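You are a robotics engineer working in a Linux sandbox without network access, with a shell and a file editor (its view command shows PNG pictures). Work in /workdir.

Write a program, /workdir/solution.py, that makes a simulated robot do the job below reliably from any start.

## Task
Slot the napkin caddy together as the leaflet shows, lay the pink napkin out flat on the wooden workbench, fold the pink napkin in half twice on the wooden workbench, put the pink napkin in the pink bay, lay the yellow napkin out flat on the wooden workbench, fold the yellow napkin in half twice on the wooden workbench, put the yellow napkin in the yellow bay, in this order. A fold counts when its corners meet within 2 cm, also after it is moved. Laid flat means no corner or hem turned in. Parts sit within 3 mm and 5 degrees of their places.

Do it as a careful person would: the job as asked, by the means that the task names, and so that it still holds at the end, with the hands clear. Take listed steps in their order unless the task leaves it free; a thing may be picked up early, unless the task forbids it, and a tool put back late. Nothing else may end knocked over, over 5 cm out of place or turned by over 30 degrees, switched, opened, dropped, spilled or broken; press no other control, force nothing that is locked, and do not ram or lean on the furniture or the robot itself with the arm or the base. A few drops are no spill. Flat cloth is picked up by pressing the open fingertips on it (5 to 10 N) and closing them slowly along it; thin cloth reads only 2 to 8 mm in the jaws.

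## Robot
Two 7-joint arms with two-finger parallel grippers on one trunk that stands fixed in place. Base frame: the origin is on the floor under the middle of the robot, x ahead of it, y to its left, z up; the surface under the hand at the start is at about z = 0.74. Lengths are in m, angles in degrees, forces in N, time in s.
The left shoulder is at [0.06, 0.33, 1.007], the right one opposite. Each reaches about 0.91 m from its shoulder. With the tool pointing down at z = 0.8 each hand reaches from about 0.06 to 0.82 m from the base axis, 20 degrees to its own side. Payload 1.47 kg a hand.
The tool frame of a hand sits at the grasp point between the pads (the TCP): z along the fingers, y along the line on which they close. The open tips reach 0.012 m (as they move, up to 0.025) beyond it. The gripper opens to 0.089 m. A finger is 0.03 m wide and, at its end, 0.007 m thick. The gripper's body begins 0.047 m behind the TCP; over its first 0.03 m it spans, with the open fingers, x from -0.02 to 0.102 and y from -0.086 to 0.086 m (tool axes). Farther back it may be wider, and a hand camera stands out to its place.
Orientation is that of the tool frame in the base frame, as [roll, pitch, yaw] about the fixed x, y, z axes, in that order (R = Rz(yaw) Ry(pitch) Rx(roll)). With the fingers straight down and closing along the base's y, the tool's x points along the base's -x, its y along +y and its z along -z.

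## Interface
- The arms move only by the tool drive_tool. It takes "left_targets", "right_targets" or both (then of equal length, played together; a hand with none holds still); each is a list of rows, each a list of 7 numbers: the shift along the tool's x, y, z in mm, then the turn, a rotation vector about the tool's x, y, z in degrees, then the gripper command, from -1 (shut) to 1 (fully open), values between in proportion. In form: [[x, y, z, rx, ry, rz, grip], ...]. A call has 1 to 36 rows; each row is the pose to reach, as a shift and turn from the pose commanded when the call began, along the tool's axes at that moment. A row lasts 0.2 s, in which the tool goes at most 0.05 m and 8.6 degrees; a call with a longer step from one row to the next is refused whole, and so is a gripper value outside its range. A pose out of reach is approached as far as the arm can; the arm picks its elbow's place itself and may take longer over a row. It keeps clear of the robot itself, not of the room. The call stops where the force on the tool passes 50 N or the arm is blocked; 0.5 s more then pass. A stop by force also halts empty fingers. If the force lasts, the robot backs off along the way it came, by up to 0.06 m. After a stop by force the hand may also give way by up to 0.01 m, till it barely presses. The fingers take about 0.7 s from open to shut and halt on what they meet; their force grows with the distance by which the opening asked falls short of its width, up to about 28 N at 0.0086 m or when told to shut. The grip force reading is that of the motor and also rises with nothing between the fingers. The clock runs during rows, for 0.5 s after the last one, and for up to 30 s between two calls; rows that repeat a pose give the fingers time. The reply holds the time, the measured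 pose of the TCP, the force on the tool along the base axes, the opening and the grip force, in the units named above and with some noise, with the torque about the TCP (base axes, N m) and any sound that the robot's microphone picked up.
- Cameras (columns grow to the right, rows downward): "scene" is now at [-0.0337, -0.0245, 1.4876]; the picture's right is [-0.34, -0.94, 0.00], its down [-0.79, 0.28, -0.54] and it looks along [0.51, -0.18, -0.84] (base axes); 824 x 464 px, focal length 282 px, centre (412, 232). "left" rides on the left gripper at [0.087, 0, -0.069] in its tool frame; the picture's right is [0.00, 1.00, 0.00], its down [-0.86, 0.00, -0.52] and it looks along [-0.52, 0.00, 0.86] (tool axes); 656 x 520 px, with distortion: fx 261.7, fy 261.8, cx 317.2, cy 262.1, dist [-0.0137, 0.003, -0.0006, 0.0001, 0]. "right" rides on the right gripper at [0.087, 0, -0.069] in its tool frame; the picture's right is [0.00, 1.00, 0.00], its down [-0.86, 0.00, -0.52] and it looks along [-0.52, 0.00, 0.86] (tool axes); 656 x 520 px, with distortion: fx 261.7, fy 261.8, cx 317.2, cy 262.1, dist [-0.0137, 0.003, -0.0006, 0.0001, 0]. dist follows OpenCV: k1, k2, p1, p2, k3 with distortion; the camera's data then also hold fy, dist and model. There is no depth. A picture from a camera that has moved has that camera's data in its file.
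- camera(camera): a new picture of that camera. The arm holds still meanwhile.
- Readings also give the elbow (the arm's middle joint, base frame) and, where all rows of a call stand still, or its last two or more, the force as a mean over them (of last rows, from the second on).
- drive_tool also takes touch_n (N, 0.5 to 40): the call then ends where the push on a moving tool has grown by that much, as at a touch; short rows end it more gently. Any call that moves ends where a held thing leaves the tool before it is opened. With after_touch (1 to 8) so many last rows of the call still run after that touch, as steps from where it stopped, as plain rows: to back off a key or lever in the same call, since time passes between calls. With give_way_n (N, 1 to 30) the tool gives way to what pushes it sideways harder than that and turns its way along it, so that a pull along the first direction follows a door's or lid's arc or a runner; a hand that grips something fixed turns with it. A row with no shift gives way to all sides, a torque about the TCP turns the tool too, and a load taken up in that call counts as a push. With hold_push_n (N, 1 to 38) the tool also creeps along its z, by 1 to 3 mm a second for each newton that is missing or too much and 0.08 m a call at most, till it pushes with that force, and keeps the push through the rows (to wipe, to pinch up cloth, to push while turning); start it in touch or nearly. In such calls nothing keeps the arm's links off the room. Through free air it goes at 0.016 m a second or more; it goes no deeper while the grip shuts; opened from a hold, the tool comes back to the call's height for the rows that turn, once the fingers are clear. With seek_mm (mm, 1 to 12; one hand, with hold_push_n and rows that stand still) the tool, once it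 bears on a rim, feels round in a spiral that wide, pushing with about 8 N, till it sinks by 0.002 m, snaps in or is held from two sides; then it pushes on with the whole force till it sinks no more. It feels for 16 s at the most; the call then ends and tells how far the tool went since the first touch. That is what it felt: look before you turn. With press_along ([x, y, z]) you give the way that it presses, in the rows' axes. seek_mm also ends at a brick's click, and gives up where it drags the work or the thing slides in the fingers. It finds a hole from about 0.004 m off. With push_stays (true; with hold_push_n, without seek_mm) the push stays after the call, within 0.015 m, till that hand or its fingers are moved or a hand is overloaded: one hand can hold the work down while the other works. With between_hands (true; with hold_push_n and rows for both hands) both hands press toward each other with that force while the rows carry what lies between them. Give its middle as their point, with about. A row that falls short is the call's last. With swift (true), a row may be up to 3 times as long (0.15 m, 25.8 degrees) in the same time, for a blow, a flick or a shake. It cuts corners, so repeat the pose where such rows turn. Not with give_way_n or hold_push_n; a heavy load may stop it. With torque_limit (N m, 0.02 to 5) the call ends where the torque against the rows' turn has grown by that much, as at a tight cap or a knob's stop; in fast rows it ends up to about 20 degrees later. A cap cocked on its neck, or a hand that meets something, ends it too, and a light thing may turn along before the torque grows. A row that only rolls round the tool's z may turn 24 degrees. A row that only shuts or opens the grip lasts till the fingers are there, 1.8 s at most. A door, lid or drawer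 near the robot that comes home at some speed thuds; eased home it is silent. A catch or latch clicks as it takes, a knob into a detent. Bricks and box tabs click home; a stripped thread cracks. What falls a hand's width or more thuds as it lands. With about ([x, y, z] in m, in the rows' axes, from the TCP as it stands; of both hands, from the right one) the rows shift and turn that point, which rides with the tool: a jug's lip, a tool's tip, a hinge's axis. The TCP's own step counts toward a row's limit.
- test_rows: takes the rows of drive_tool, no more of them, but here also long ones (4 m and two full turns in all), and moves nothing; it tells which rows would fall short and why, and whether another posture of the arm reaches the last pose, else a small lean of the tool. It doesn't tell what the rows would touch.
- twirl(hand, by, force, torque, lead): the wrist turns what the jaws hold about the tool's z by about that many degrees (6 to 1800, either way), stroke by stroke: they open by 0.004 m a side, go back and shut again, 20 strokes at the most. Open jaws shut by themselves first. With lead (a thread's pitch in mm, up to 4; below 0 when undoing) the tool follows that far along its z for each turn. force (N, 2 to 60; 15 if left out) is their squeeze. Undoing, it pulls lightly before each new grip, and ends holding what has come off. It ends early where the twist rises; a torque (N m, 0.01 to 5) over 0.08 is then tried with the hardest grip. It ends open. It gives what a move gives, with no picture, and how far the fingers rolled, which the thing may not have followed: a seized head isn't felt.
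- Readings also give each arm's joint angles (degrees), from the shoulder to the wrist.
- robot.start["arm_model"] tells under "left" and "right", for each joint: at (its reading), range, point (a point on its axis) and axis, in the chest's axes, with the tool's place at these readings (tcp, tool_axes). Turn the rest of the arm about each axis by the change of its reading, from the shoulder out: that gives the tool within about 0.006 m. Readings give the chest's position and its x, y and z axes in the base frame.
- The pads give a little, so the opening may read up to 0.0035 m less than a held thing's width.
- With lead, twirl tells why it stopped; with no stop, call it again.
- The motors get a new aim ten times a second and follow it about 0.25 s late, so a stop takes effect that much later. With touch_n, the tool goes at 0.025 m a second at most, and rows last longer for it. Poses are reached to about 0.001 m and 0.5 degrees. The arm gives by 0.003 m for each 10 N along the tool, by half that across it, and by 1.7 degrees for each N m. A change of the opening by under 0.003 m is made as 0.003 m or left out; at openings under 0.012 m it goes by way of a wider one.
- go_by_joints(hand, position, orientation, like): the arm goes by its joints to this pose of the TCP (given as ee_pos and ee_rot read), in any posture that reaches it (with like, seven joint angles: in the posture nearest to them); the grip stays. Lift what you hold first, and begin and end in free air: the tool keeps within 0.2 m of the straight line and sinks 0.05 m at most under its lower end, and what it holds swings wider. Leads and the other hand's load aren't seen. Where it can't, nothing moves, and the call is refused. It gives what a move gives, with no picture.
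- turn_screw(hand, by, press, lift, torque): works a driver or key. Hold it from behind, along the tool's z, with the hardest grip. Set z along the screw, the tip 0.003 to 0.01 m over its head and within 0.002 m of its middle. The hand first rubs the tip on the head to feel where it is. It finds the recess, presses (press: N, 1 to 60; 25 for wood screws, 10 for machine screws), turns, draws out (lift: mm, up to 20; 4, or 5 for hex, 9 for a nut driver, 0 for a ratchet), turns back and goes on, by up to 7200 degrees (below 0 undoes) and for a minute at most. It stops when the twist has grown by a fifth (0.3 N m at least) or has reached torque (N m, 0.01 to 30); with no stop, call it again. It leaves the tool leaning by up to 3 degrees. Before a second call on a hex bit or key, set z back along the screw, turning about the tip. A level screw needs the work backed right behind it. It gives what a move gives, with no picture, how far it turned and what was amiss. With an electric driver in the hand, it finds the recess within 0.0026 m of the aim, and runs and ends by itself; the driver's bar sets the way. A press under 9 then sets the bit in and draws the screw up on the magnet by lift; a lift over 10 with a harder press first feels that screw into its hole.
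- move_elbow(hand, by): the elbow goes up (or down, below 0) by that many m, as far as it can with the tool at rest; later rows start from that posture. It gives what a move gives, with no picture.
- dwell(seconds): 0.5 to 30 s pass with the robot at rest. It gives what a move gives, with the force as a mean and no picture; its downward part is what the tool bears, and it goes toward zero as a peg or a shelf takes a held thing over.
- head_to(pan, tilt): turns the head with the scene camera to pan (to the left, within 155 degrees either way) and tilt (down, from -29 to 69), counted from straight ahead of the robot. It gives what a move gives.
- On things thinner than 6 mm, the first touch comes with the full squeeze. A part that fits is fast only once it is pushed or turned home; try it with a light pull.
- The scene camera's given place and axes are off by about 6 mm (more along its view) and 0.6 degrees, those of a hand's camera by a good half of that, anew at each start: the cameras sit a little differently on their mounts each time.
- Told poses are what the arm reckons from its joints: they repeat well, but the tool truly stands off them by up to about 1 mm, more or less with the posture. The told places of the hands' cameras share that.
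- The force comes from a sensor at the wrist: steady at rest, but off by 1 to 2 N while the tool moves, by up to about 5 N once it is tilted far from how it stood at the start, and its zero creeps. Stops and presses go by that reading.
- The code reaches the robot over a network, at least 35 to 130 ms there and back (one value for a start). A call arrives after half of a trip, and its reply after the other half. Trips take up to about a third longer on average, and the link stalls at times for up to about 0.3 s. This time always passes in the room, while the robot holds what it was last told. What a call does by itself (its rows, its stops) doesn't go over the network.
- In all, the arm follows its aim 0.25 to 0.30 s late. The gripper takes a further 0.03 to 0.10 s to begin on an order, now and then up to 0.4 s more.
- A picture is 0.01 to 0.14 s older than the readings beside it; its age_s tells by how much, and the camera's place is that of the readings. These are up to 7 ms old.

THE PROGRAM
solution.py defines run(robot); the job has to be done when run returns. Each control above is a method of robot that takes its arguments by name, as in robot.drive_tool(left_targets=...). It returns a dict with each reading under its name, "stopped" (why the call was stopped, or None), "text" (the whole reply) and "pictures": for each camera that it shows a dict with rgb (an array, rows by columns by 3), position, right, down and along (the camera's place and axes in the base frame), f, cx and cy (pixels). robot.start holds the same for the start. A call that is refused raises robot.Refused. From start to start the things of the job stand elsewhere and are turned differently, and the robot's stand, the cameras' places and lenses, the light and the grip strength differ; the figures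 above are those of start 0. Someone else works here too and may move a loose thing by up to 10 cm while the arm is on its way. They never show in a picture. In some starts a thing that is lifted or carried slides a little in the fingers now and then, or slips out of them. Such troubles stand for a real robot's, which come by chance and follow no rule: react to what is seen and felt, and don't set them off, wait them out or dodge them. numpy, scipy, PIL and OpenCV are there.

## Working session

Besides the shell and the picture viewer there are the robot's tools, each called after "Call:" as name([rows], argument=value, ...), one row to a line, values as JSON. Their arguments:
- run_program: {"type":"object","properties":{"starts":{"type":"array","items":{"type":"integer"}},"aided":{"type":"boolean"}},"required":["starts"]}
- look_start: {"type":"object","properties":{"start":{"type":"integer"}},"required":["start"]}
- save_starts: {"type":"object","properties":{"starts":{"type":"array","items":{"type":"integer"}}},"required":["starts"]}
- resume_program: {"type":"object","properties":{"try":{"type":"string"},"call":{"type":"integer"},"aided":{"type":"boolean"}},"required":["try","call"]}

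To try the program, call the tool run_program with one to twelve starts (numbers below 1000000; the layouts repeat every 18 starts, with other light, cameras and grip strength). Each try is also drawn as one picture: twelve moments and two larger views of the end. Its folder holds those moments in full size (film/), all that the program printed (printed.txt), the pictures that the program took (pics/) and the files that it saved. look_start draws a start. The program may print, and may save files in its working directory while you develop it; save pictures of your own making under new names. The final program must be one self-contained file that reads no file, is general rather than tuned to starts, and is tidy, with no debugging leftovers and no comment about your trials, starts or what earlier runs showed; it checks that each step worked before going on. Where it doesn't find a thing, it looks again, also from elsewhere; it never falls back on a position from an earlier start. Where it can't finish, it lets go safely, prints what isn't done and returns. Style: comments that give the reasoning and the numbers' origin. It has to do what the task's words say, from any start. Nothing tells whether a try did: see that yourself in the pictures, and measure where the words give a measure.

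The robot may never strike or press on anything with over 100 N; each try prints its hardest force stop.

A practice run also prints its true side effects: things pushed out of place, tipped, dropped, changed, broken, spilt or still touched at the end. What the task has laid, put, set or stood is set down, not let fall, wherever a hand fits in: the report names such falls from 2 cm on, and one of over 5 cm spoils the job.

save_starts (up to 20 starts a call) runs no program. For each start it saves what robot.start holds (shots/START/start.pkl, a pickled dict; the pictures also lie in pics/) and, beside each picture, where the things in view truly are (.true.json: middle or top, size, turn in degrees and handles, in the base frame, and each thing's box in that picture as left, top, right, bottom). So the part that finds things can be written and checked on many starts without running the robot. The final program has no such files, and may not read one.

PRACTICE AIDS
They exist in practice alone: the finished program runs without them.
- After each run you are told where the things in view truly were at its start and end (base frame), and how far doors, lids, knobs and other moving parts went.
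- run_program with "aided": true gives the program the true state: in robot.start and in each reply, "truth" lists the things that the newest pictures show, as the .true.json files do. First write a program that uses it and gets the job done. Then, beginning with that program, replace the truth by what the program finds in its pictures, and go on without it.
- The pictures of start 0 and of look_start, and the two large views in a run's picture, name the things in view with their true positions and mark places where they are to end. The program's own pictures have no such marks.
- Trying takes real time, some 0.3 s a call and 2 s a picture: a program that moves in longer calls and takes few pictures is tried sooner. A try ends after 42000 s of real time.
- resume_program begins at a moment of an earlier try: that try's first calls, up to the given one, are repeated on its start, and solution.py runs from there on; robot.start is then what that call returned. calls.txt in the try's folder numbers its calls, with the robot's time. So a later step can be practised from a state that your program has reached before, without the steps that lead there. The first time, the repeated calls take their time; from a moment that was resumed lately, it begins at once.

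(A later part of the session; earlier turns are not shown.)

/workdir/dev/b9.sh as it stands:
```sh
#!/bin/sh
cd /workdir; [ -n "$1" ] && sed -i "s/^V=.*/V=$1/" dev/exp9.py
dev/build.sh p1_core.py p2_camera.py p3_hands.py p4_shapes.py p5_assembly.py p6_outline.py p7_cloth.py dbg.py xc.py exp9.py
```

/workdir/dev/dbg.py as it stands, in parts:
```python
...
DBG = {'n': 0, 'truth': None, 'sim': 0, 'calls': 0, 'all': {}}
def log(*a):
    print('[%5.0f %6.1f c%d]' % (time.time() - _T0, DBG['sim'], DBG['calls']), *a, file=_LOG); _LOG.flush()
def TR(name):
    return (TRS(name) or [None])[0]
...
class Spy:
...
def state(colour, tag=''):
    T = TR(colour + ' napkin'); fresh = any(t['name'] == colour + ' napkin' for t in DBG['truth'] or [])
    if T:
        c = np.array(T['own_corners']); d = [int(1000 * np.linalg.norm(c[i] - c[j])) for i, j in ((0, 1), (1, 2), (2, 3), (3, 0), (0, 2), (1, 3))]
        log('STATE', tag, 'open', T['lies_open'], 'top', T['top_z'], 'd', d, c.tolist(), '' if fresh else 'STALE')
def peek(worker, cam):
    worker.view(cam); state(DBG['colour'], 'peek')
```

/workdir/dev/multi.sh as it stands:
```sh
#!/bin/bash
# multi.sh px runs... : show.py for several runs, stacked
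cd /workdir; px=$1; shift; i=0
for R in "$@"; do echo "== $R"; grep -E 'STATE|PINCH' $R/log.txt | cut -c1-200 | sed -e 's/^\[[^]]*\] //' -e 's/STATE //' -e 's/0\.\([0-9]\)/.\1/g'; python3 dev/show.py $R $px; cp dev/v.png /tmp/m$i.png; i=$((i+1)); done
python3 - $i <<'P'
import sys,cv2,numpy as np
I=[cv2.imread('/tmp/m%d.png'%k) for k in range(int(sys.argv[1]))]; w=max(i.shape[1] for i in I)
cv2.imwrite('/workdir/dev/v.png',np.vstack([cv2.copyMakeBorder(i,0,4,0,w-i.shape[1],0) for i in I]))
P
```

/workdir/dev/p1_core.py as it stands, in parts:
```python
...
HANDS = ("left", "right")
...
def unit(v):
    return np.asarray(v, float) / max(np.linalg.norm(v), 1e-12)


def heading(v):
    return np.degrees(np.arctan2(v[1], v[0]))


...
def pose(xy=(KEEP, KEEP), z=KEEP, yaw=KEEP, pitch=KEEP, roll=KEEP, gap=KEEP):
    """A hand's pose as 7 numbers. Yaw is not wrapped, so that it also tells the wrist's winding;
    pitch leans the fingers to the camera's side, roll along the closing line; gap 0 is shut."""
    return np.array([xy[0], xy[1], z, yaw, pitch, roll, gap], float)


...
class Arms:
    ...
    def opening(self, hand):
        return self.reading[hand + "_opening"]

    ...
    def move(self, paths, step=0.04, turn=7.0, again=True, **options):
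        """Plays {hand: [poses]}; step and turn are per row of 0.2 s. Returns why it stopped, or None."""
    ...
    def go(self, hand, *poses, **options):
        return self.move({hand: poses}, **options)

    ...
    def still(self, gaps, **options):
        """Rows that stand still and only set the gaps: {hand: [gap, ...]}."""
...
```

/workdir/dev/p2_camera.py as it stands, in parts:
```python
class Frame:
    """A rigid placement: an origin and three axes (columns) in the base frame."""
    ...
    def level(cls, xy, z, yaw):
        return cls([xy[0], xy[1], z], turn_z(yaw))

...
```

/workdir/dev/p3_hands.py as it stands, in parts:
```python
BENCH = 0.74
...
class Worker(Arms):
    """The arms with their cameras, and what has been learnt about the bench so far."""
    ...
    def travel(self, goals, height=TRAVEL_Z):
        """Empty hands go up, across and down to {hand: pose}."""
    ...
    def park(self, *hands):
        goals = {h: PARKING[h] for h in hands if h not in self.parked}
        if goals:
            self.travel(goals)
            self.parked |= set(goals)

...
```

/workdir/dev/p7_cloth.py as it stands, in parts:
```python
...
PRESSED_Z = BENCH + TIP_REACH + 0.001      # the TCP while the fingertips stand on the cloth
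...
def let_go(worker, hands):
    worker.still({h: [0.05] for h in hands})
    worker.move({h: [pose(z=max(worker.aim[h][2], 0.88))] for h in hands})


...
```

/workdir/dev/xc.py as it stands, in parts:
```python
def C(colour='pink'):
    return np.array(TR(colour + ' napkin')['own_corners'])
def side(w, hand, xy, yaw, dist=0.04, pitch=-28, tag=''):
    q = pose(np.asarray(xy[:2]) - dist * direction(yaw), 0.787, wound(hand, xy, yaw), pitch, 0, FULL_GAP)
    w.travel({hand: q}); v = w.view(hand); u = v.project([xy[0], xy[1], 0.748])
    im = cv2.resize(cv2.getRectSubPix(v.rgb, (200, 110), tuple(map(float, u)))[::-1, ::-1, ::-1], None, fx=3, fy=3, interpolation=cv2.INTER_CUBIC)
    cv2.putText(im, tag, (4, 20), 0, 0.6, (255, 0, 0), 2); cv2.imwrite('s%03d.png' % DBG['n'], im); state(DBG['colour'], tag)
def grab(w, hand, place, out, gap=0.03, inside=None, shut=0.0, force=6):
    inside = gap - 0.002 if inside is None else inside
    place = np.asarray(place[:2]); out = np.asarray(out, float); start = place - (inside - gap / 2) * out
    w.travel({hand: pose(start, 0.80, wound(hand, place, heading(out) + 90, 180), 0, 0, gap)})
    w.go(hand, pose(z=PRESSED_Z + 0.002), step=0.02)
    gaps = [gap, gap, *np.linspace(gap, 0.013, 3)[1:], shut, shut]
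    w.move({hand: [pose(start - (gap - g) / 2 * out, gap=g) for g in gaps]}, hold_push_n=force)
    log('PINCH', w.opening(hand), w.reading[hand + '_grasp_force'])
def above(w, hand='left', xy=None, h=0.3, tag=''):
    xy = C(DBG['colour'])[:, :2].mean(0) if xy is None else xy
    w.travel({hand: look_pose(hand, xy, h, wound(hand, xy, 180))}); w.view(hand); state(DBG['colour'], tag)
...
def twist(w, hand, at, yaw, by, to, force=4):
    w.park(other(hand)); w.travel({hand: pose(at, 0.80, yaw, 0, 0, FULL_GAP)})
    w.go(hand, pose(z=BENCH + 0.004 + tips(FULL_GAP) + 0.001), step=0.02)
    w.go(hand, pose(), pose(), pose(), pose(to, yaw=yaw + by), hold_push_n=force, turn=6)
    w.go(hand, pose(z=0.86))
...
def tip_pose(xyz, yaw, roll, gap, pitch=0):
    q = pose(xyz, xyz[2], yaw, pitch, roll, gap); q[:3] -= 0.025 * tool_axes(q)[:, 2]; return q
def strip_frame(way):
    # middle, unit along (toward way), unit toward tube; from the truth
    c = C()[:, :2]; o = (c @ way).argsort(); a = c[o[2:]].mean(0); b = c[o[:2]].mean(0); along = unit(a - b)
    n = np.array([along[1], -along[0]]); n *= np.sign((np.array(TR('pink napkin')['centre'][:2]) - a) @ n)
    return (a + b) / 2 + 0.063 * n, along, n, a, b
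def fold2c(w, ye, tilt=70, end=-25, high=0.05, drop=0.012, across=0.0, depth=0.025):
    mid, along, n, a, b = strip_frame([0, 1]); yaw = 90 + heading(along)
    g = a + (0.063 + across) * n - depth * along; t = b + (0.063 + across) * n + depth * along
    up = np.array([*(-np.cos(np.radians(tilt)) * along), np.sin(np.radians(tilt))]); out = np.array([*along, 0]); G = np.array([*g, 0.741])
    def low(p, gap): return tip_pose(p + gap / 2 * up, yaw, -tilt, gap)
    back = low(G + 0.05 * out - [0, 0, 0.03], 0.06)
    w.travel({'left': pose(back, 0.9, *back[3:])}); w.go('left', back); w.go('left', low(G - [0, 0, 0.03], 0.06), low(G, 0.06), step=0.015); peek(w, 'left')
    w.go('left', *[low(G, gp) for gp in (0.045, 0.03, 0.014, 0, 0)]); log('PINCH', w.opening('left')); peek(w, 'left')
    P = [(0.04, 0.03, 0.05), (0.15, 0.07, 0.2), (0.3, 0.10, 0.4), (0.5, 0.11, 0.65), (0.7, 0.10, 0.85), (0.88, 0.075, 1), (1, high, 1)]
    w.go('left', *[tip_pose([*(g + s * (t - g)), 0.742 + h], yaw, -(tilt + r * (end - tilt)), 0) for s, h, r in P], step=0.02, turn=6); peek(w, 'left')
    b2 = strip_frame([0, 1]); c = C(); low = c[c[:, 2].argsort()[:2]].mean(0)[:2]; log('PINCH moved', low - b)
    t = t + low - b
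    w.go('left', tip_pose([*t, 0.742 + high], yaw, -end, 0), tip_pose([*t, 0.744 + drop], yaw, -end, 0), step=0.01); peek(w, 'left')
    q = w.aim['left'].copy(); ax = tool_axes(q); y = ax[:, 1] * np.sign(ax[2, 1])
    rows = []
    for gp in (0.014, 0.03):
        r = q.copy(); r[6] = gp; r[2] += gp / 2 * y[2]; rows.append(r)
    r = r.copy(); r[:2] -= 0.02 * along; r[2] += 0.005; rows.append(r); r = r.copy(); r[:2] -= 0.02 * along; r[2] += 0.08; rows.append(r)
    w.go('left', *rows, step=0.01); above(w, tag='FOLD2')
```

View /workdir/dev/v.png

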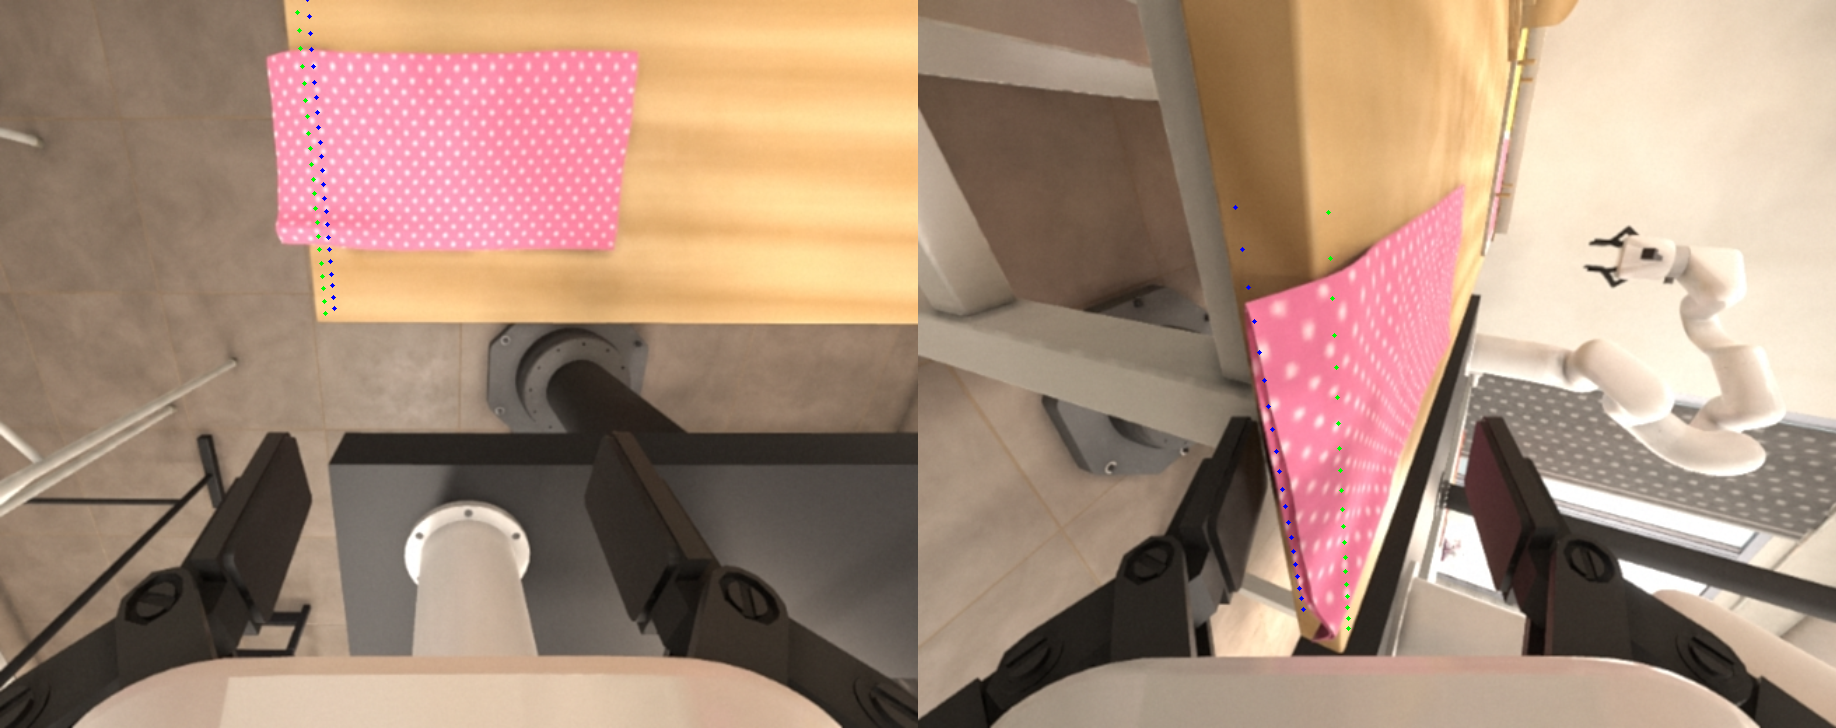

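```bash
cd /workdir
cat > dev/exp9.py <<'E'
V=1
def run(robot):
    robot=Spy(robot); w=Worker(robot); DBG['colour']='pink'; w.parked={'right'}; w.caddy=Frame.level((0.523,-0.24),0.748,0); edge=0.308; ye=0.459
    mid,along,n,a,b=strip_frame([1,0])
    twist(w,'left',mid,180,90-heading(along),[0.42,ye+0.032-0.128]); above(w,tag='SLID')
    fold2c(w,ye,end=-40,depth=0.024,drop=0.012)
    side(w,'left',C()[:,:2].mean(0)+[0.04,0],90,tag='end side')
E
dev/b9.sh 1
```

```text
(no output)
```

Call:
resume_program(try="025_start68", call=134, aided=true)

```text
start 68: the program ran to its end; ended at 292 s after 28 calls; force stops 2, the hardest at 56 N; side effects: none; picture: runs/037_start68/film.png
truly, at the start (base frame, m): caddy side middle [0.517, -0.445, 0.762], turned -89.0 degrees; caddy side middle [0.517, -0.395, 0.762], turned 91.0 degrees; caddy end board middle [0.648, 0.022, 0.776], turned -103.0 degrees; caddy end board middle [0.706, 0.008, 0.776], turned -103.0 degrees; caddy divider middle [0.765, -0.005, 0.796], turned -103.0 degrees; pink napkin middle [0.451, 0.324, 0.758], its own corners [[0.44, 0.317, 0.744], [0.382, 0.256, 0.751], [0.488, 0.257, 0.741], [0.531, 0.432, 0.741]], 36% lying open; wooden workbench top [0.698, -0.31, 0.74], turned -90.0 degrees; pink bay top [0.439, -0.24, 0.748], turned -90.0 degrees; yellow napkin middle [0.725, 0.288, 0.755], its own corners [[0.774, 0.382, 0.755], [0.74, 0.326, 0.741], [0.639, 0.191, 0.741], [0.768, 0.342, 0.785]], 25% lying open; yellow bay top [0.606, -0.24, 0.748], turned -90.0 degrees; napkin caddy middle [0.523, -0.24, 0.756], turned -90.0 degrees; narrow tray middle [0.517, -0.42, 0.747], turned -89.0 degrees; board tray middle [0.706, 0.008, 0.751], turned -103.0 degrees
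truly, at the end (base frame, m): caddy side middle [0.517, -0.445, 0.762], turned -89.0 degrees; caddy side middle [0.517, -0.395, 0.762], turned 91.0 degrees; caddy end board middle [0.648, 0.022, 0.776], turned -103.0 degrees; caddy end board middle [0.706, 0.008, 0.776], turned -103.0 degrees; caddy divider middle [0.765, -0.005, 0.796], turned -103.0 degrees; pink napkin middle [0.417, 0.286, 0.743], its own corners [[0.369, 0.218, 0.761], [0.358, 0.236, 0.741], [0.356, 0.236, 0.744], [0.364, 0.214, 0.751]], 28% lying open; wooden workbench top [0.698, -0.31, 0.74], turned -90.0 degrees; pink bay top [0.439, -0.24, 0.748], turned -90.0 degrees; yellow napkin middle [0.725, 0.288, 0.755], its own corners [[0.774, 0.382, 0.755], [0.74, 0.326, 0.741], [0.639, 0.191, 0.741], [0.768, 0.342, 0.785]], 25% lying open; yellow bay top [0.606, -0.24, 0.748], turned -90.0 degrees; board tray middle [0.706, 0.008, 0.751], turned -103.0 degrees; narrow tray middle [0.517, -0.42, 0.747], turned -89.0 degrees; napkin caddy middle [0.523, -0.24, 0.756], turned -90.0 degrees
```

```bash
cd /workdir; dev/multi.sh 300 runs/037_start68; grep -n 'short\|stop' runs/037_start68/log.txt | cut -c1-250
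```

```text
== runs/037_start68
SLID open .5 top .746 d [242, 5, 246, 6, 243, 245] [[.36, .477, .715], [.358, .236, .741], [.356, .236, .746], [.361, .481, .72]] 
peek open .51 top .746 d [240, 5, 249, 12, 241, 248] [[.361, .475, .715], [.358, .236, .741], [.356, .236, .746], [.363, .484, .723]] 
PINCH .0575
peek open .51 top .748 d [249, 5, 253, 10, 250, 253] [[.366, .485, .722], [.358, .236, .741], [.356, .236, .746], [.365, .489, .732]] 
peek open .24 top .818 d [79, 5, 57, 46, 74, 62] [[.364, .268, .813], [.358, .236, .741], [.356, .236, .746], [.369, .223, .801]] 
PINCH moved [0. 0.]
peek open .25 top .783 d [57, 4, 30, 55, 55, 32] [[.373, .276, .78], [.358, .236, .741], [.356, .237, .745], [.37, .222, .768]] 
FOLD2 open .28 top .761 d [29, 3, 24, 11, 27, 24] [[.369, .218, .761], [.358, .236, .741], [.356, .236, .744], [.364, .214, .751]] 
end side open .28 top .761 d [29, 3, 24, 11, 27, 24] [[.369, .218, .761], [.358, .236, .741], [.356, .236, .744], [.364, .214, .751]] 
13:[   74  269.1 c12]     l[0.4223, 0.464, 0.7534][110.6, -0.1, 0.0] F[2.7, 0.7, -4.3] o0.0673 j7=-63 stopped in row 6 (left hand): the force on the tool passed its limit at 56 N (the readings are from after the stop); the commanded pose is now the m
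16:[   84  270.3 c14]     l[0.4244, 0.4594, 0.7554][110.3, 0.0, -0.8] F[1.1, -4.3, 7.0] o0.0575 j7=-63 stopped in row 3 (left hand): the force on the tool passed its limit at 54 N (the readings are from after the stop); the commanded pose is now the 
```

View /workdir/dev/v.png

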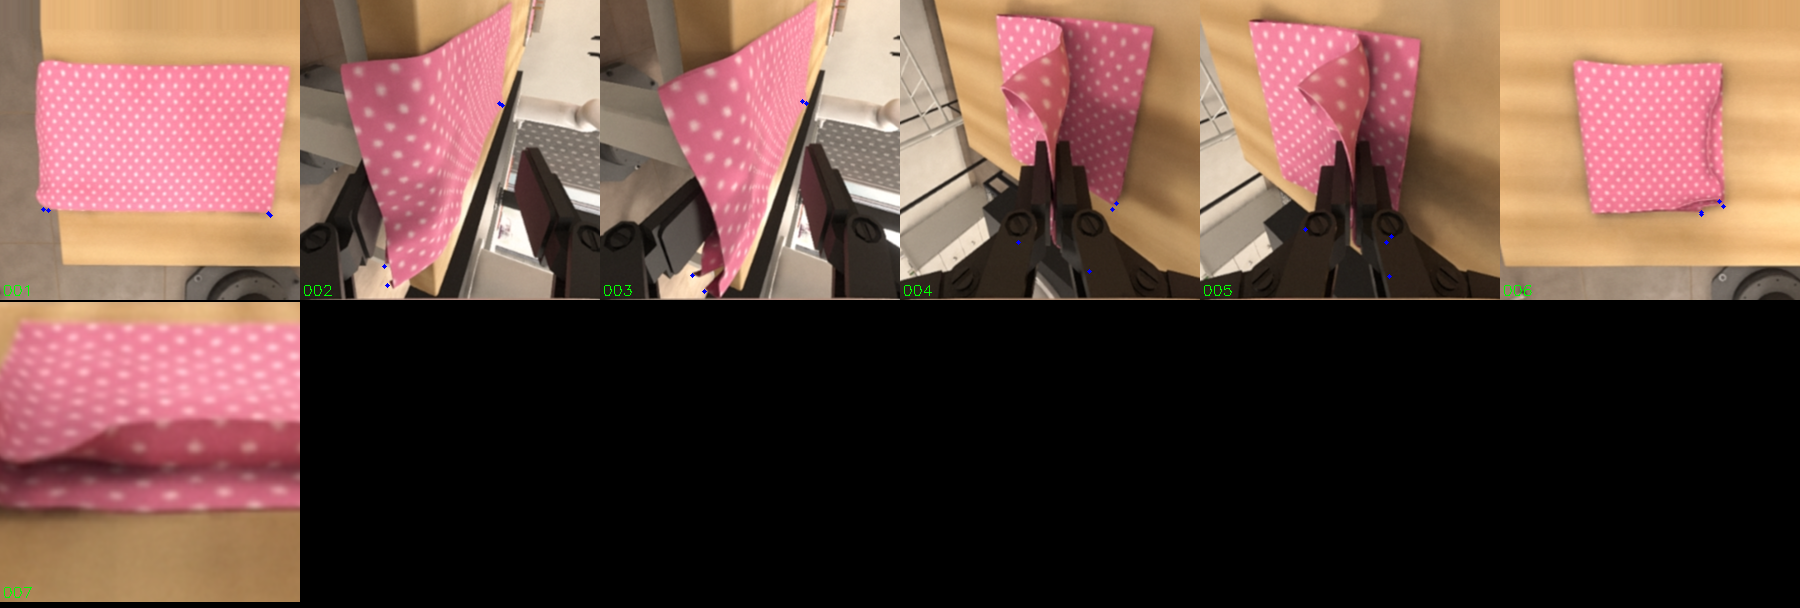

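```bash
cd /workdir; python3 - <<'E'
s=open('dev/xc.py').read()
s=s.replace("g = a + (0.063 + across) * n - depth * along;","depth = a[1] - ye - 0.004; log('PINCH depth', depth); g = a + (0.063 + across) * n - depth * along;")
open('dev/xc.py','w').write(s)
E
cat > dev/exp9.py <<'E'
V=1
def run(robot):
    robot=Spy(robot); w=Worker(robot); DBG['colour']='pink'; w.parked={'right'}; w.caddy=Frame.level((0.523,-0.24),0.748,0); edge=0.308; ye=0.459
    mid,along,n,a,b=strip_frame([1,0])
    twist(w,'left',mid,180,90-heading(along),[0.42,ye+0.022-0.128]); above(w,tag='SLID')
    fold2c(w,ye,end=-40,drop=0.012)
    side(w,'left',C()[:,:2].mean(0)+[0.04,0],90,tag='end side')
E
dev/b9.sh 1
```

```text
(no output)
```

Call:
resume_program(try="025_start68", call=134, aided=true)

```text
start 68: the program ran to its end; ended at 292 s after 27 calls; force stops 0; side effects: none; picture: runs/038_start68/film.png
truly, at the start (base frame, m): caddy side middle [0.517, -0.445, 0.762], turned -89.0 degrees; caddy side middle [0.517, -0.395, 0.762], turned 91.0 degrees; caddy end board middle [0.648, 0.022, 0.776], turned -103.0 degrees; caddy end board middle [0.706, 0.008, 0.776], turned -103.0 degrees; caddy divider middle [0.765, -0.005, 0.796], turned -103.0 degrees; pink napkin middle [0.451, 0.324, 0.758], its own corners [[0.44, 0.317, 0.744], [0.382, 0.256, 0.751], [0.488, 0.257, 0.741], [0.531, 0.432, 0.741]], 36% lying open; wooden workbench top [0.698, -0.31, 0.74], turned -90.0 degrees; pink bay top [0.439, -0.24, 0.748], turned -90.0 degrees; yellow napkin middle [0.725, 0.288, 0.755], its own corners [[0.774, 0.382, 0.755], [0.74, 0.326, 0.741], [0.639, 0.191, 0.741], [0.768, 0.342, 0.785]], 25% lying open; yellow bay top [0.606, -0.24, 0.748], turned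 -90.0 degrees; napkin caddy middle [0.523, -0.24, 0.756], turned -90.0 degrees; narrow tray middle [0.517, -0.42, 0.747], turned -89.0 degrees; board tray middle [0.706, 0.008, 0.751], turned -103.0 degrees
truly, at the end (base frame, m): caddy side middle [0.517, -0.445, 0.762], turned -89.0 degrees; caddy side middle [0.517, -0.395, 0.762], turned 91.0 degrees; caddy end board middle [0.648, 0.022, 0.776], turned -103.0 degrees; caddy end board middle [0.706, 0.008, 0.776], turned -103.0 degrees; caddy divider middle [0.765, -0.005, 0.796], turned -103.0 degrees; pink napkin middle [0.416, 0.276, 0.743], its own corners [[0.363, 0.209, 0.757], [0.358, 0.225, 0.741], [0.356, 0.225, 0.742], [0.361, 0.207, 0.755]], 27% lying open; wooden workbench top [0.698, -0.31, 0.74], turned -90.0 degrees; pink bay top [0.439, -0.24, 0.748], turned -90.0 degrees; yellow napkin middle [0.725, 0.288, 0.755], its own corners [[0.774, 0.382, 0.755], [0.74, 0.326, 0.741], [0.639, 0.191, 0.741], [0.768, 0.342, 0.785]], 25% lying open; yellow bay top [0.606, -0.24, 0.748], turned -90.0 degrees; board tray middle [0.706, 0.008, 0.751], turned -103.0 degrees; narrow tray middle [0.517, -0.42, 0.747], turned -89.0 degrees; napkin caddy middle [0.523, -0.24, 0.756], turned -90.0 degrees
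```

```bash
cd /workdir; dev/multi.sh 300 runs/038_start68; grep -n 'short\|stop' runs/038_start68/log.txt | cut -c1-250
```

```text
== runs/038_start68
SLID open .52 top .749 d [257, 5, 255, 2, 257, 255] [[.361, .482, .739], [.358, .225, .741], [.356, .225, .746], [.361, .48, .74]] 
PINCH depth .017999999999999964
peek open .52 top .751 d [257, 5, 255, 2, 257, 255] [[.361, .482, .739], [.358, .225, .741], [.356, .225, .746], [.361, .48, .74]] 
PINCH .0024
peek open .51 top .749 d [256, 5, 255, 1, 256, 255] [[.362, .481, .739], [.358, .225, .741], [.356, .225, .746], [.361, .48, .74]] 
peek open .25 top .805 d [56, 5, 37, 22, 51, 41] [[.361, .224, .797], [.358, .225, .741], [.356, .225, .746], [.369, .213, .779]] 
PINCH moved [0. 0.]
peek open .25 top .776 d [33, 2, 31, 5, 32, 32] [[.375, .216, .768], [.358, .225, .741], [.356, .225, .743], [.375, .212, .765]] 
FOLD2 open .27 top .757 d [23, 2, 22, 3, 23, 23] [[.363, .209, .757], [.358, .225, .741], [.356, .225, .742], [.361, .207, .755]] 
end side open .27 top .757 d [23, 2, 22, 3, 23, 23] [[.363, .209, .757], [.358, .225, .741], [.356, .225, .742], [.361, .207, .755]] 
```

View /workdir/dev/v.png

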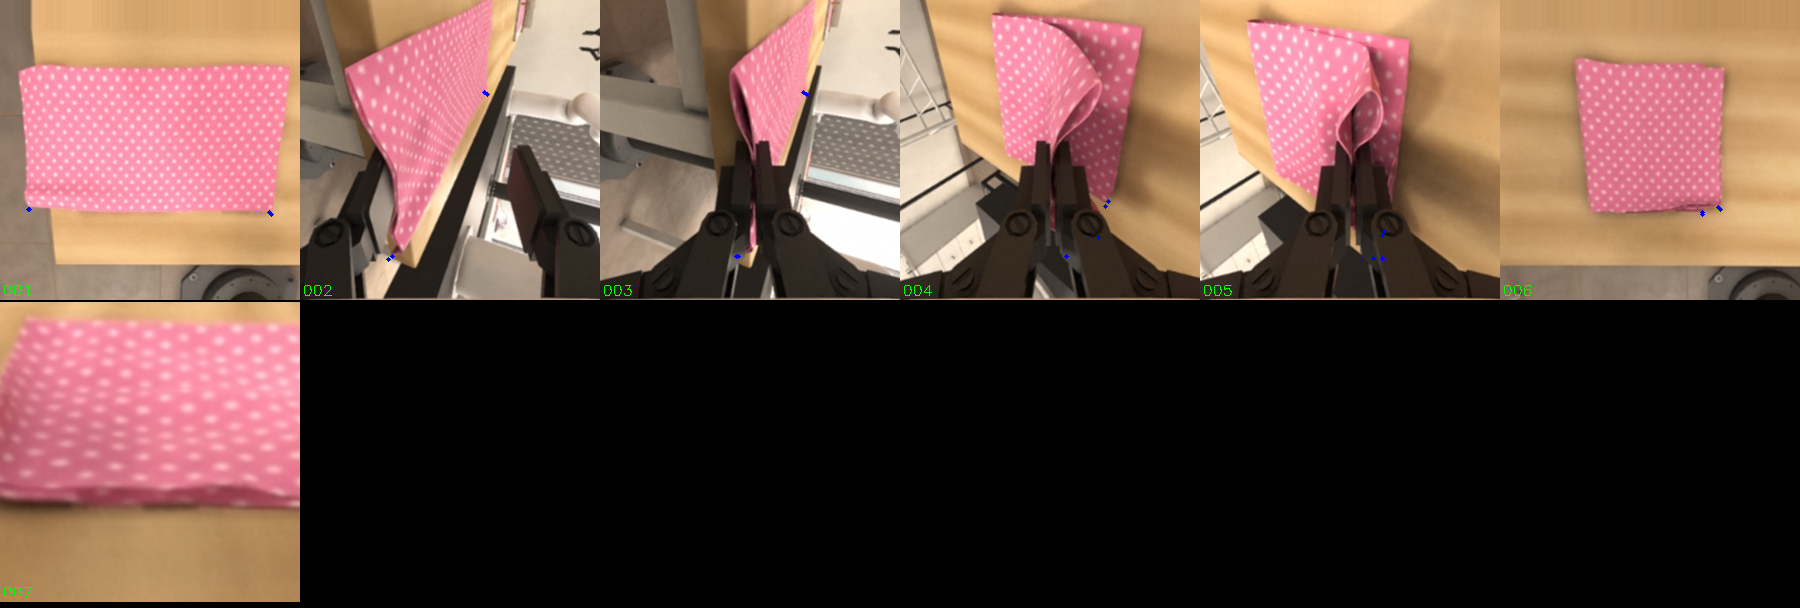

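```bash
cd /workdir; python3 - <<'E'
s=open('dev/xc.py').read()
a=s.index("    P = [(0.04"); b=s.index("    q = w.aim['left'].copy(); ax")
s=s[:a]+'''    R = np.linalg.norm(t - g) / 2; m = (g + t) / 2
    P = [(10, 1, 0.05), (30, 0.97, 0.15), (55, 0.93, 0.3), (90, 0.85, 0.55), (120, 0.85, 0.8), (145, 0.9, 1), (160, 0.93, 1)]
    w.go('left', *[tip_pose([*(m + R * k * np.cos(np.radians(an)) * along), 0.742 + R * k * np.sin(np.radians(an))], yaw, -(tilt + r * (end - tilt)), 0) for an, k, r in P], step=0.02, turn=6); peek(w, 'left')
    w.go('left', tip_pose([*(t + short * along), 0.744 + drop], yaw, -end, 0), step=0.01); peek(w, 'left')
'''+s[b:]
s=s.replace("across=0.0, depth=0.025","across=0.0, short=0.003")
open('dev/xc.py','w').write(s)
E
dev/b9.sh 1
```

```text
(no output)
```

Call:
resume_program(try="025_start68", call=134, aided=true)

```text
start 68: the program ran to its end; ended at 293 s after 28 calls; force stops 0; side effects: none; picture: runs/039_start68/film.png
truly, at the start (base frame, m): caddy side middle [0.517, -0.445, 0.762], turned -89.0 degrees; caddy side middle [0.517, -0.395, 0.762], turned 91.0 degrees; caddy end board middle [0.648, 0.022, 0.776], turned -103.0 degrees; caddy end board middle [0.706, 0.008, 0.776], turned -103.0 degrees; caddy divider middle [0.765, -0.005, 0.796], turned -103.0 degrees; pink napkin middle [0.451, 0.324, 0.758], its own corners [[0.44, 0.317, 0.744], [0.382, 0.256, 0.751], [0.488, 0.257, 0.741], [0.531, 0.432, 0.741]], 36% lying open; wooden workbench top [0.698, -0.31, 0.74], turned -90.0 degrees; pink bay top [0.439, -0.24, 0.748], turned -90.0 degrees; yellow napkin middle [0.725, 0.288, 0.755], its own corners [[0.774, 0.382, 0.755], [0.74, 0.326, 0.741], [0.639, 0.191, 0.741], [0.768, 0.342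, 0.785]], 25% lying open; yellow bay top [0.606, -0.24, 0.748], turned -90.0 degrees; napkin caddy middle [0.523, -0.24, 0.756], turned -90.0 degrees; narrow tray middle [0.517, -0.42, 0.747], turned -89.0 degrees; board tray middle [0.706, 0.008, 0.751], turned -103.0 degrees
truly, at the end (base frame, m): caddy side middle [0.517, -0.445, 0.762], turned -89.0 degrees; caddy side middle [0.517, -0.395, 0.762], turned 91.0 degrees; caddy end board middle [0.648, 0.022, 0.776], turned -103.0 degrees; caddy end board middle [0.706, 0.008, 0.776], turned -103.0 degrees; caddy divider middle [0.765, -0.005, 0.796], turned -103.0 degrees; pink napkin middle [0.416, 0.286, 0.743], its own corners [[0.361, 0.23, 0.76], [0.358, 0.227, 0.741], [0.355, 0.227, 0.742], [0.359, 0.228, 0.755]], 27% lying open; wooden workbench top [0.698, -0.31, 0.74], turned -90.0 degrees; pink bay top [0.439, -0.24, 0.748], turned -90.0 degrees; yellow napkin middle [0.725, 0.288, 0.755], its own corners [[0.774, 0.382, 0.755], [0.74, 0.326, 0.741], [0.639, 0.191, 0.741], [0.768, 0.342, 0.785]], 25% lying open; yellow bay top [0.606, -0.24, 0.748], turned -90.0 degrees; board tray middle [0.706, 0.008, 0.751], turned -103.0 degrees; narrow tray middle [0.517, -0.42, 0.747], turned -89.0 degrees; napkin caddy middle [0.523, -0.24, 0.756], turned -90.0 degrees
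```

```bash
cd /workdir; dev/multi.sh 300 runs/039_start68; grep -n 'short\|stop' runs/039_start68/log.txt | cut -c1-250
```

```text
== runs/039_start68
SLID open .51 top .748 d [257, 5, 255, 2, 257, 255] [[.363, .483, .738], [.358, .226, .741], [.356, .226, .746], [.363, .481, .739]] 
PINCH depth .018999999999999965
peek open .52 top .75 d [257, 5, 255, 2, 257, 255] [[.363, .483, .738], [.358, .226, .741], [.356, .226, .746], [.363, .481, .74]] 
PINCH .002
peek open .51 top .754 d [256, 5, 255, 1, 256, 255] [[.363, .482, .738], [.358, .226, .741], [.356, .226, .746], [.363, .481, .739]] 
peek open .27 top .796 d [60, 5, 25, 33, 55, 29] [[.362, .251, .796], [.358, .227, .741], [.356, .227, .746], [.367, .233, .768]] 
peek open .27 top .774 d [34, 4, 13, 17, 30, 17] [[.364, .234, .774], [.358, .227, .741], [.356, .227, .745], [.36, .228, .758]] 
FOLD2 open .27 top .76 d [19, 3, 13, 5, 19, 14] [[.361, .23, .76], [.358, .227, .741], [.355, .227, .742], [.359, .228, .755]] 
end side open .27 top .76 d [19, 3, 13, 5, 19, 14] [[.361, .23, .76], [.358, .227, .741], [.355, .227, .742], [.359, .228, .755]] 
```

View /workdir/dev/v.png

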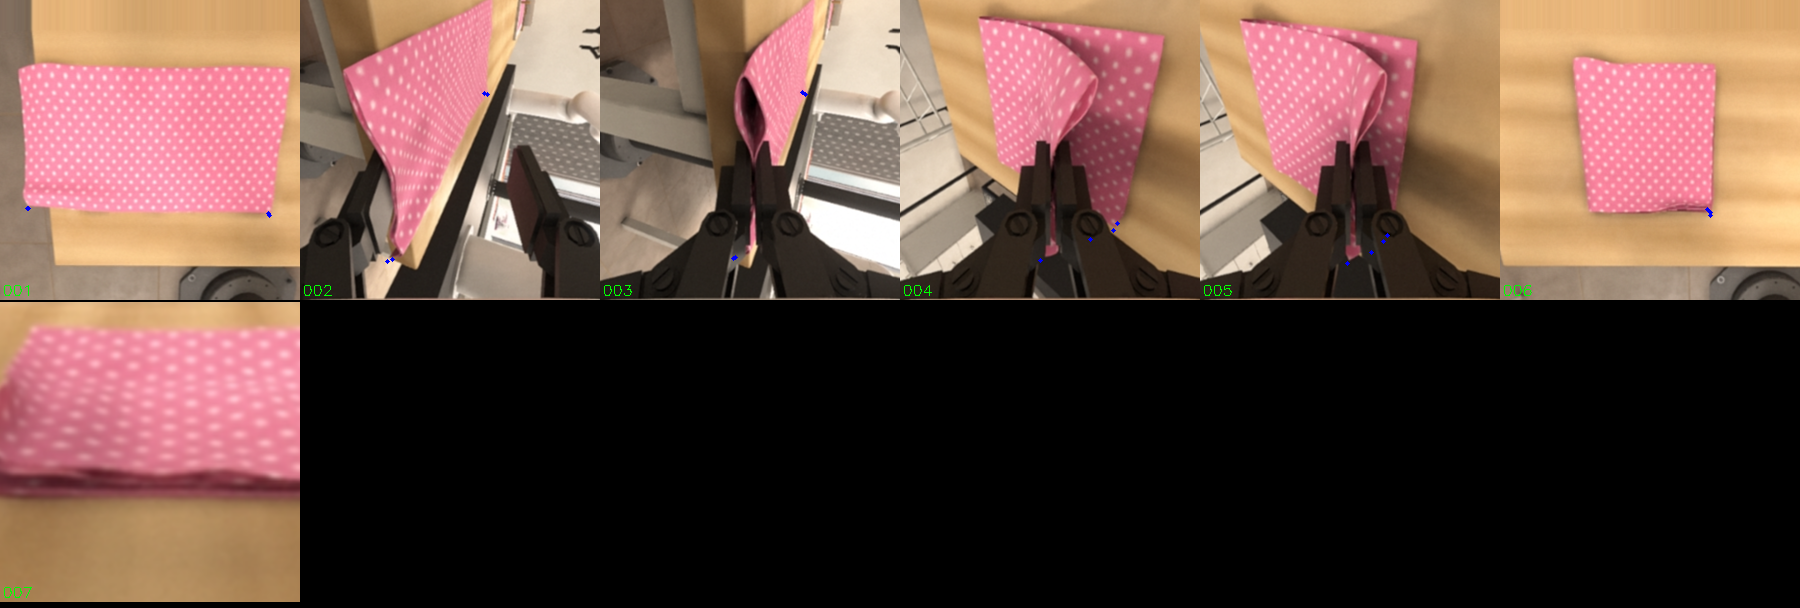

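```bash
cd /workdir
cat >> dev/xc.py <<'E'
ARC = [(10, 1), (30, 0.97), (55, 0.93), (90, 0.85), (120, 0.85), (145, 0.9), (160, 0.93)]
def flat_frame():
    c = np.array(TR('pink napkin')['own_corners'])[:, :2]; o = c[:, 0].argsort(); near = c[o[:2]]; far = c[o[2:]]
    near = near[near[:, 1].argsort()[::-1]]; far = far[far[:, 1].argsort()[::-1]]
    along = unit(near[0] - near[1]); out = np.array([along[1], -along[0]])
    return near, far, along, out
def iron2(w, spots, out, inside=0.04, gap=0.07, force=3):
    starts = {h: np.asarray(p) - inside * out for h, (p, y) in spots.items()}
    w.park(*(h for h in HANDS if h not in spots))
    w.travel({h: pose(starts[h], 0.80, spots[h][1], 0, 0, 0.013) for h in spots})
    w.move({h: [pose(z=PRESSED_Z + 0.002)] for h in spots}, step=0.02)
    gaps = [0.013, 0.013, *np.linspace(0.013, gap, 7)[1:]]
    w.move({h: [pose(starts[h] + (g - 0.013) / 2 * out, gap=g) for g in gaps] for h in spots}, hold_push_n=force)
    w.move({h: [pose(z=0.83)] for h in spots})
def fold1v(w, tipz=0.0035, drop=0.010, short=0.002, end=0):
    near, far, along, out = flat_frame(); S = 0.2555; cell = S / 20; turn = heading(along) - 90
    yaws = {'left': 270 + turn, 'right': -270 + turn}; sg = {'left': 1, 'right': -1}
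    mid = {h: near[i] - sg[h] * 0.02 * along + S / 2 * out for i, h in enumerate(HANDS)}; R = S / 2 - cell
    w.travel({h: pose(mid[h] + (R + 0.003) * out, 0.80, yaws[h], 0, 0, 0.03) for h in HANDS})
    w.move({h: [pose(z=BENCH + tipz + 0.0255)] * 2 for h in HANDS}, step=0.02); peek(w, 'left')
    w.move({h: [pose(mid[h] + R * out, gap=0)] for h in HANDS}); log('PINCH', [w.opening(h) for h in HANDS]); peek(w, 'left')
    w.move({h: [tip_pose([*(mid[h] + R * k * np.cos(np.radians(a)) * out), 0.742 + R * k * np.sin(np.radians(a))], yaws[h], sg[h] * end * a / 160, 0) for a, k in ARC]
            + [tip_pose([*(mid[h] - (R - short) * out), 0.742 + drop], yaws[h], sg[h] * end, 0)] for h in HANDS}, step=0.02); peek(w, 'left')
    w.still({h: [0.04] for h in HANDS}); w.move({h: [pose(z=0.86)] for h in HANDS}); w.park('right'); above(w, tag='FOLD1')
def carry(w, hand, place, out, gap=0.05, force=6):
    grab(w, hand, place, out, gap=gap, force=force); peek(w, hand)
    w.go(hand, pose(w.aim[hand][:2] - 0.02 * out, 0.81), pose(w.aim[hand][:2] - 0.06 * out, 0.86), pose(z=0.92), step=0.025); peek(w, 'scene')
E
cat > dev/exp9.py <<'E'
V=1
def run(robot):
    robot=Spy(robot); w=Worker(robot); DBG['colour']='pink'; w.parked={'right'}; w.caddy=Frame.level((0.523,-0.24),0.748,0); edge=0.308; ye=0.459
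    state('pink','BEGIN')
    near,far,along,out=flat_frame(); t=heading(along)-90
    iron2(w,{'left':(far[0]-0.02*along,270+t),'right':(far[1]+0.02*along,-270+t)},out)
    iron2(w,{'left':(far.mean(0),270+t)},out); above(w,tag='IRONED')
    fold1v(w)
    mid,along,n,a,b=strip_frame([0,1])
    twist(w,'left',mid,180,90-heading(along),[0.42,ye+0.022-0.128]); above(w,tag='SLID')
    fold2c(w,ye,end=-40,drop=0.012)
    side(w,'left',C()[:,:2].mean(0)+[0.02,0],90,tag='end side')
E
dev/b9.sh 1
```

```text
(no output)
```

Call:
resume_program(try="017_start68", call=104, aided=true)

```text
start 68: the program ran to its end; ended at 300 s after 65 calls; force stops 0; side effects: none; picture: runs/040_start68/film.png
truly, at the start (base frame, m): caddy side middle [0.517, -0.445, 0.762], turned -89.0 degrees; caddy side middle [0.517, -0.395, 0.762], turned 91.0 degrees; caddy end board middle [0.648, 0.022, 0.776], turned -103.0 degrees; caddy end board middle [0.706, 0.008, 0.776], turned -103.0 degrees; caddy divider middle [0.765, -0.005, 0.796], turned -103.0 degrees; pink napkin middle [0.451, 0.324, 0.758], its own corners [[0.44, 0.317, 0.744], [0.382, 0.256, 0.751], [0.488, 0.257, 0.741], [0.531, 0.432, 0.741]], 36% lying open; wooden workbench top [0.698, -0.31, 0.74], turned -90.0 degrees; pink bay top [0.439, -0.24, 0.748], turned -90.0 degrees; yellow napkin middle [0.725, 0.288, 0.755], its own corners [[0.774, 0.382, 0.755], [0.74, 0.326, 0.741], [0.639, 0.191, 0.741], [0.768, 0.342, 0.785]], 25% lying open; yellow bay top [0.606, -0.24, 0.748], turned -90.0 degrees; napkin caddy middle [0.523, -0.24, 0.756], turned -90.0 degrees; narrow tray middle [0.517, -0.42, 0.747], turned -89.0 degrees; board tray middle [0.706, 0.008, 0.751], turned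 -103.0 degrees
truly, at the end (base frame, m): caddy side middle [0.517, -0.445, 0.762], turned -89.0 degrees; caddy side middle [0.517, -0.395, 0.762], turned 91.0 degrees; caddy end board middle [0.648, 0.022, 0.776], turned -103.0 degrees; caddy end board middle [0.706, 0.008, 0.776], turned -103.0 degrees; caddy divider middle [0.765, -0.005, 0.796], turned -103.0 degrees; pink napkin middle [0.417, 0.286, 0.743], its own corners [[0.358, 0.223, 0.745], [0.356, 0.226, 0.742], [0.357, 0.225, 0.741], [0.364, 0.226, 0.757]], 27% lying open; wooden workbench top [0.698, -0.31, 0.74], turned -90.0 degrees; pink bay top [0.439, -0.24, 0.748], turned -90.0 degrees; yellow napkin middle [0.725, 0.288, 0.755], its own corners [[0.774, 0.382, 0.755], [0.74, 0.326, 0.741], [0.639, 0.191, 0.741], [0.768, 0.342, 0.785]], 25% lying open; yellow bay top [0.606, -0.24, 0.748], turned -90.0 degrees; board tray middle [0.706, 0.008, 0.751], turned -103.0 degrees; narrow tray middle [0.517, -0.42, 0.747], turned -89.0 degrees
```

```bash
cd /workdir; dev/multi.sh 300 runs/040_start68; grep -n 'short\|stop' runs/040_start68/log.txt | cut -c1-250
```

```text
== runs/040_start68
BEGIN open .96 top .753 d [254, 241, 256, 234, 348, 348] [[.549, .246, .752], [.555, -.008, .753], [.314, -.011, .743], [.315, .245, .741]] 
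IRONED open .99 top .753 d [255, 251, 255, 245, 355, 355] [[.569, .247, .752], [.572, -.008, .751], [.321, -.008, .743], [.324, .247, .741]] 
peek open .99 top .753 d [255, 251, 255, 245, 355, 355] [[.569, .247, .752], [.572, -.008, .751], [.321, -.008, .743], [.324, .247, .741]] 
PINCH [.0017, .0017]
peek open .96 top .753 d [255, 243, 256, 239, 353, 349] [[.568, .247, .752], [.564, -.008, .753], [.321, -.006, .743], [.329, .25, .741]] 
peek open .49 top .761 d [254, 22, 256, 21, 257, 254] [[.339, .25, .76], [.336, -.004, .76], [.322, -.006, .743], [.329, .25, .741]] 
FOLD1 open .5 top .748 d [254, 2, 256, 1, 256, 254] [[.327, .25, .742], [.321, -.004, .742], [.322, -.006, .741], [.328, .25, .741]] 
SLID open .52 top .747 d [254, 2, 255, 4, 256, 253] [[.355, .48, .737], [.357, .226, .742], [.357, .224, .741], [.356, .479, .733]] 
PINCH depth .016499999999999963
peek open .52 top .75 d [254, 2, 256, 4, 256, 254] [[.355, .48, .74], [.357, .226, .742], [.357, .224, .741], [.357, .48, .736]] 
PINCH .0024
peek open .52 top .749 d [255, 2, 256, 5, 257, 254] [[.356, .481, .74], [.357, .226, .742], [.357, .224, .741], [.359, .48, .736]] 
peek open .27 top .793 d [39, 1, 57, 18, 40, 55] [[.358, .235, .78], [.357, .226, .742], [.357, .225, .741], [.362, .248, .793]] 
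peek open .27 top .77 d [17, 1, 29, 12, 18, 28] [[.359, .225, .759], [.357, .226, .742], [.357, .225, .741], [.364, .23, .769]] 
FOLD2 open .27 top .757 d [4, 1, 17, 13, 4, 17] [[.358, .223, .745], [.356, .226, .742], [.357, .225, .741], [.364, .226, .757]] 
end side open .27 top .757 d [4, 1, 17, 13, 4, 17] [[.358, .223, .745], [.356, .226, .742], [.357, .225, .741], [.364, .226, .757]] 
```

View /workdir/dev/v.png

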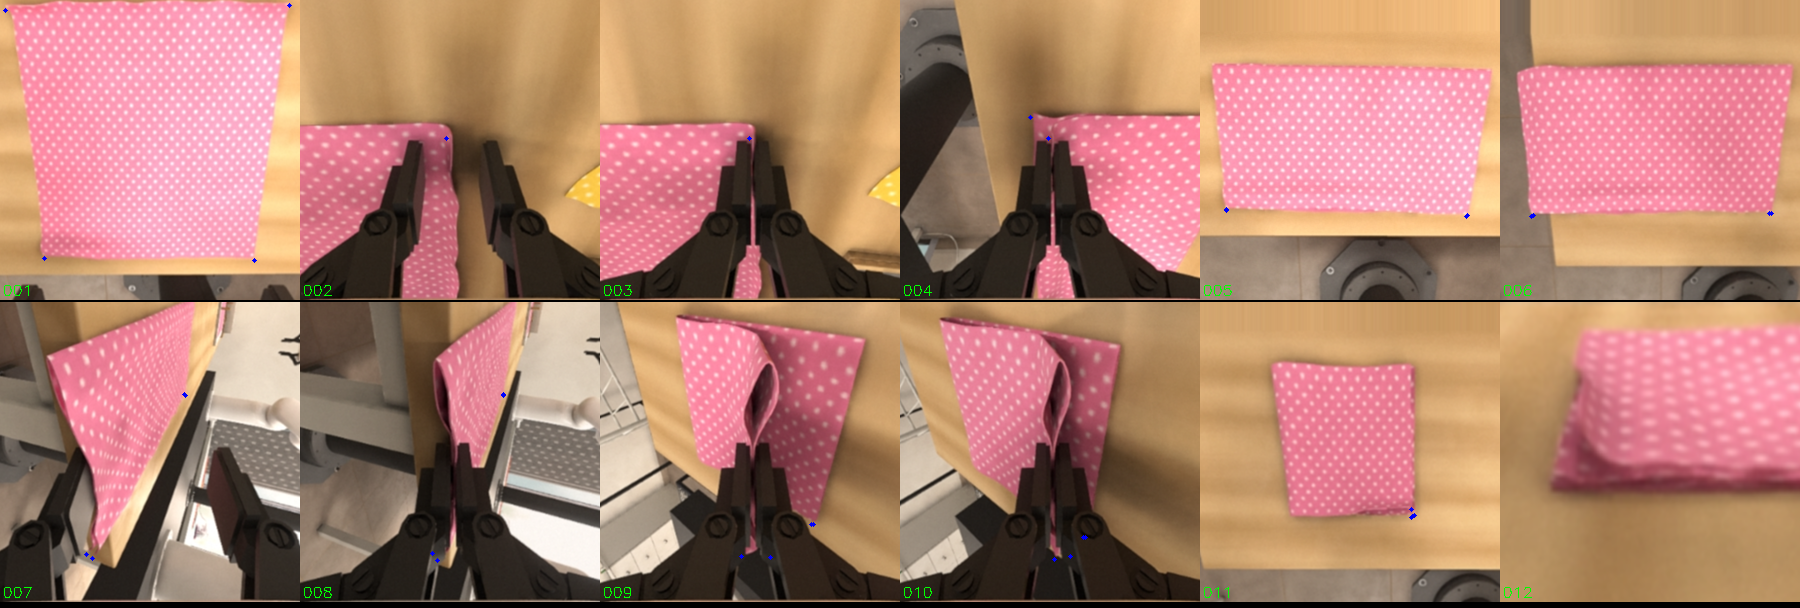

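```bash
cd /workdir
cat > dev/exp9.py <<'E'
V=1
def run(robot):
    robot=Spy(robot); w=Worker(robot); DBG['colour']='pink'; w.parked={'right'}; w.caddy=Frame.level((0.523,-0.24),0.748,0); edge=0.308; ye=0.459
    w.go('left',pose(z=0.9,pitch=0)); c=C()[:,:2].mean(0); mid=c+[0.062,0.062]
    twist(w,'left',mid,180,0,[0.42,0.05]); above(w,tag='SLID'); c=C()[:,:2].mean(0); mid=c+[0.062,0.062]
    w.park('left')
    gap={1:0.05,2:0.036}[V]
    carry(w,'right',mid+[0.066,0],np.array([1.,0]),gap=gap)
    y=w.aim['right'][1]
    w.go('right',*[pose((x,y),z) for x,z in ((edge-0.03,0.92),(edge-0.03,0.92),(edge-0.03,0.83),(edge+0.02,0.80),(edge+0.07,0.787),(edge+0.14,0.772))],step=0.025); peek(w,'right')
    let_go(w,['right']); above(w,'right',tag='MOVED'); side(w,'right',[edge+0.13,y-0.06],-90,tag='end side')
E
dev/b9.sh 1
```

```text
(no output)
```

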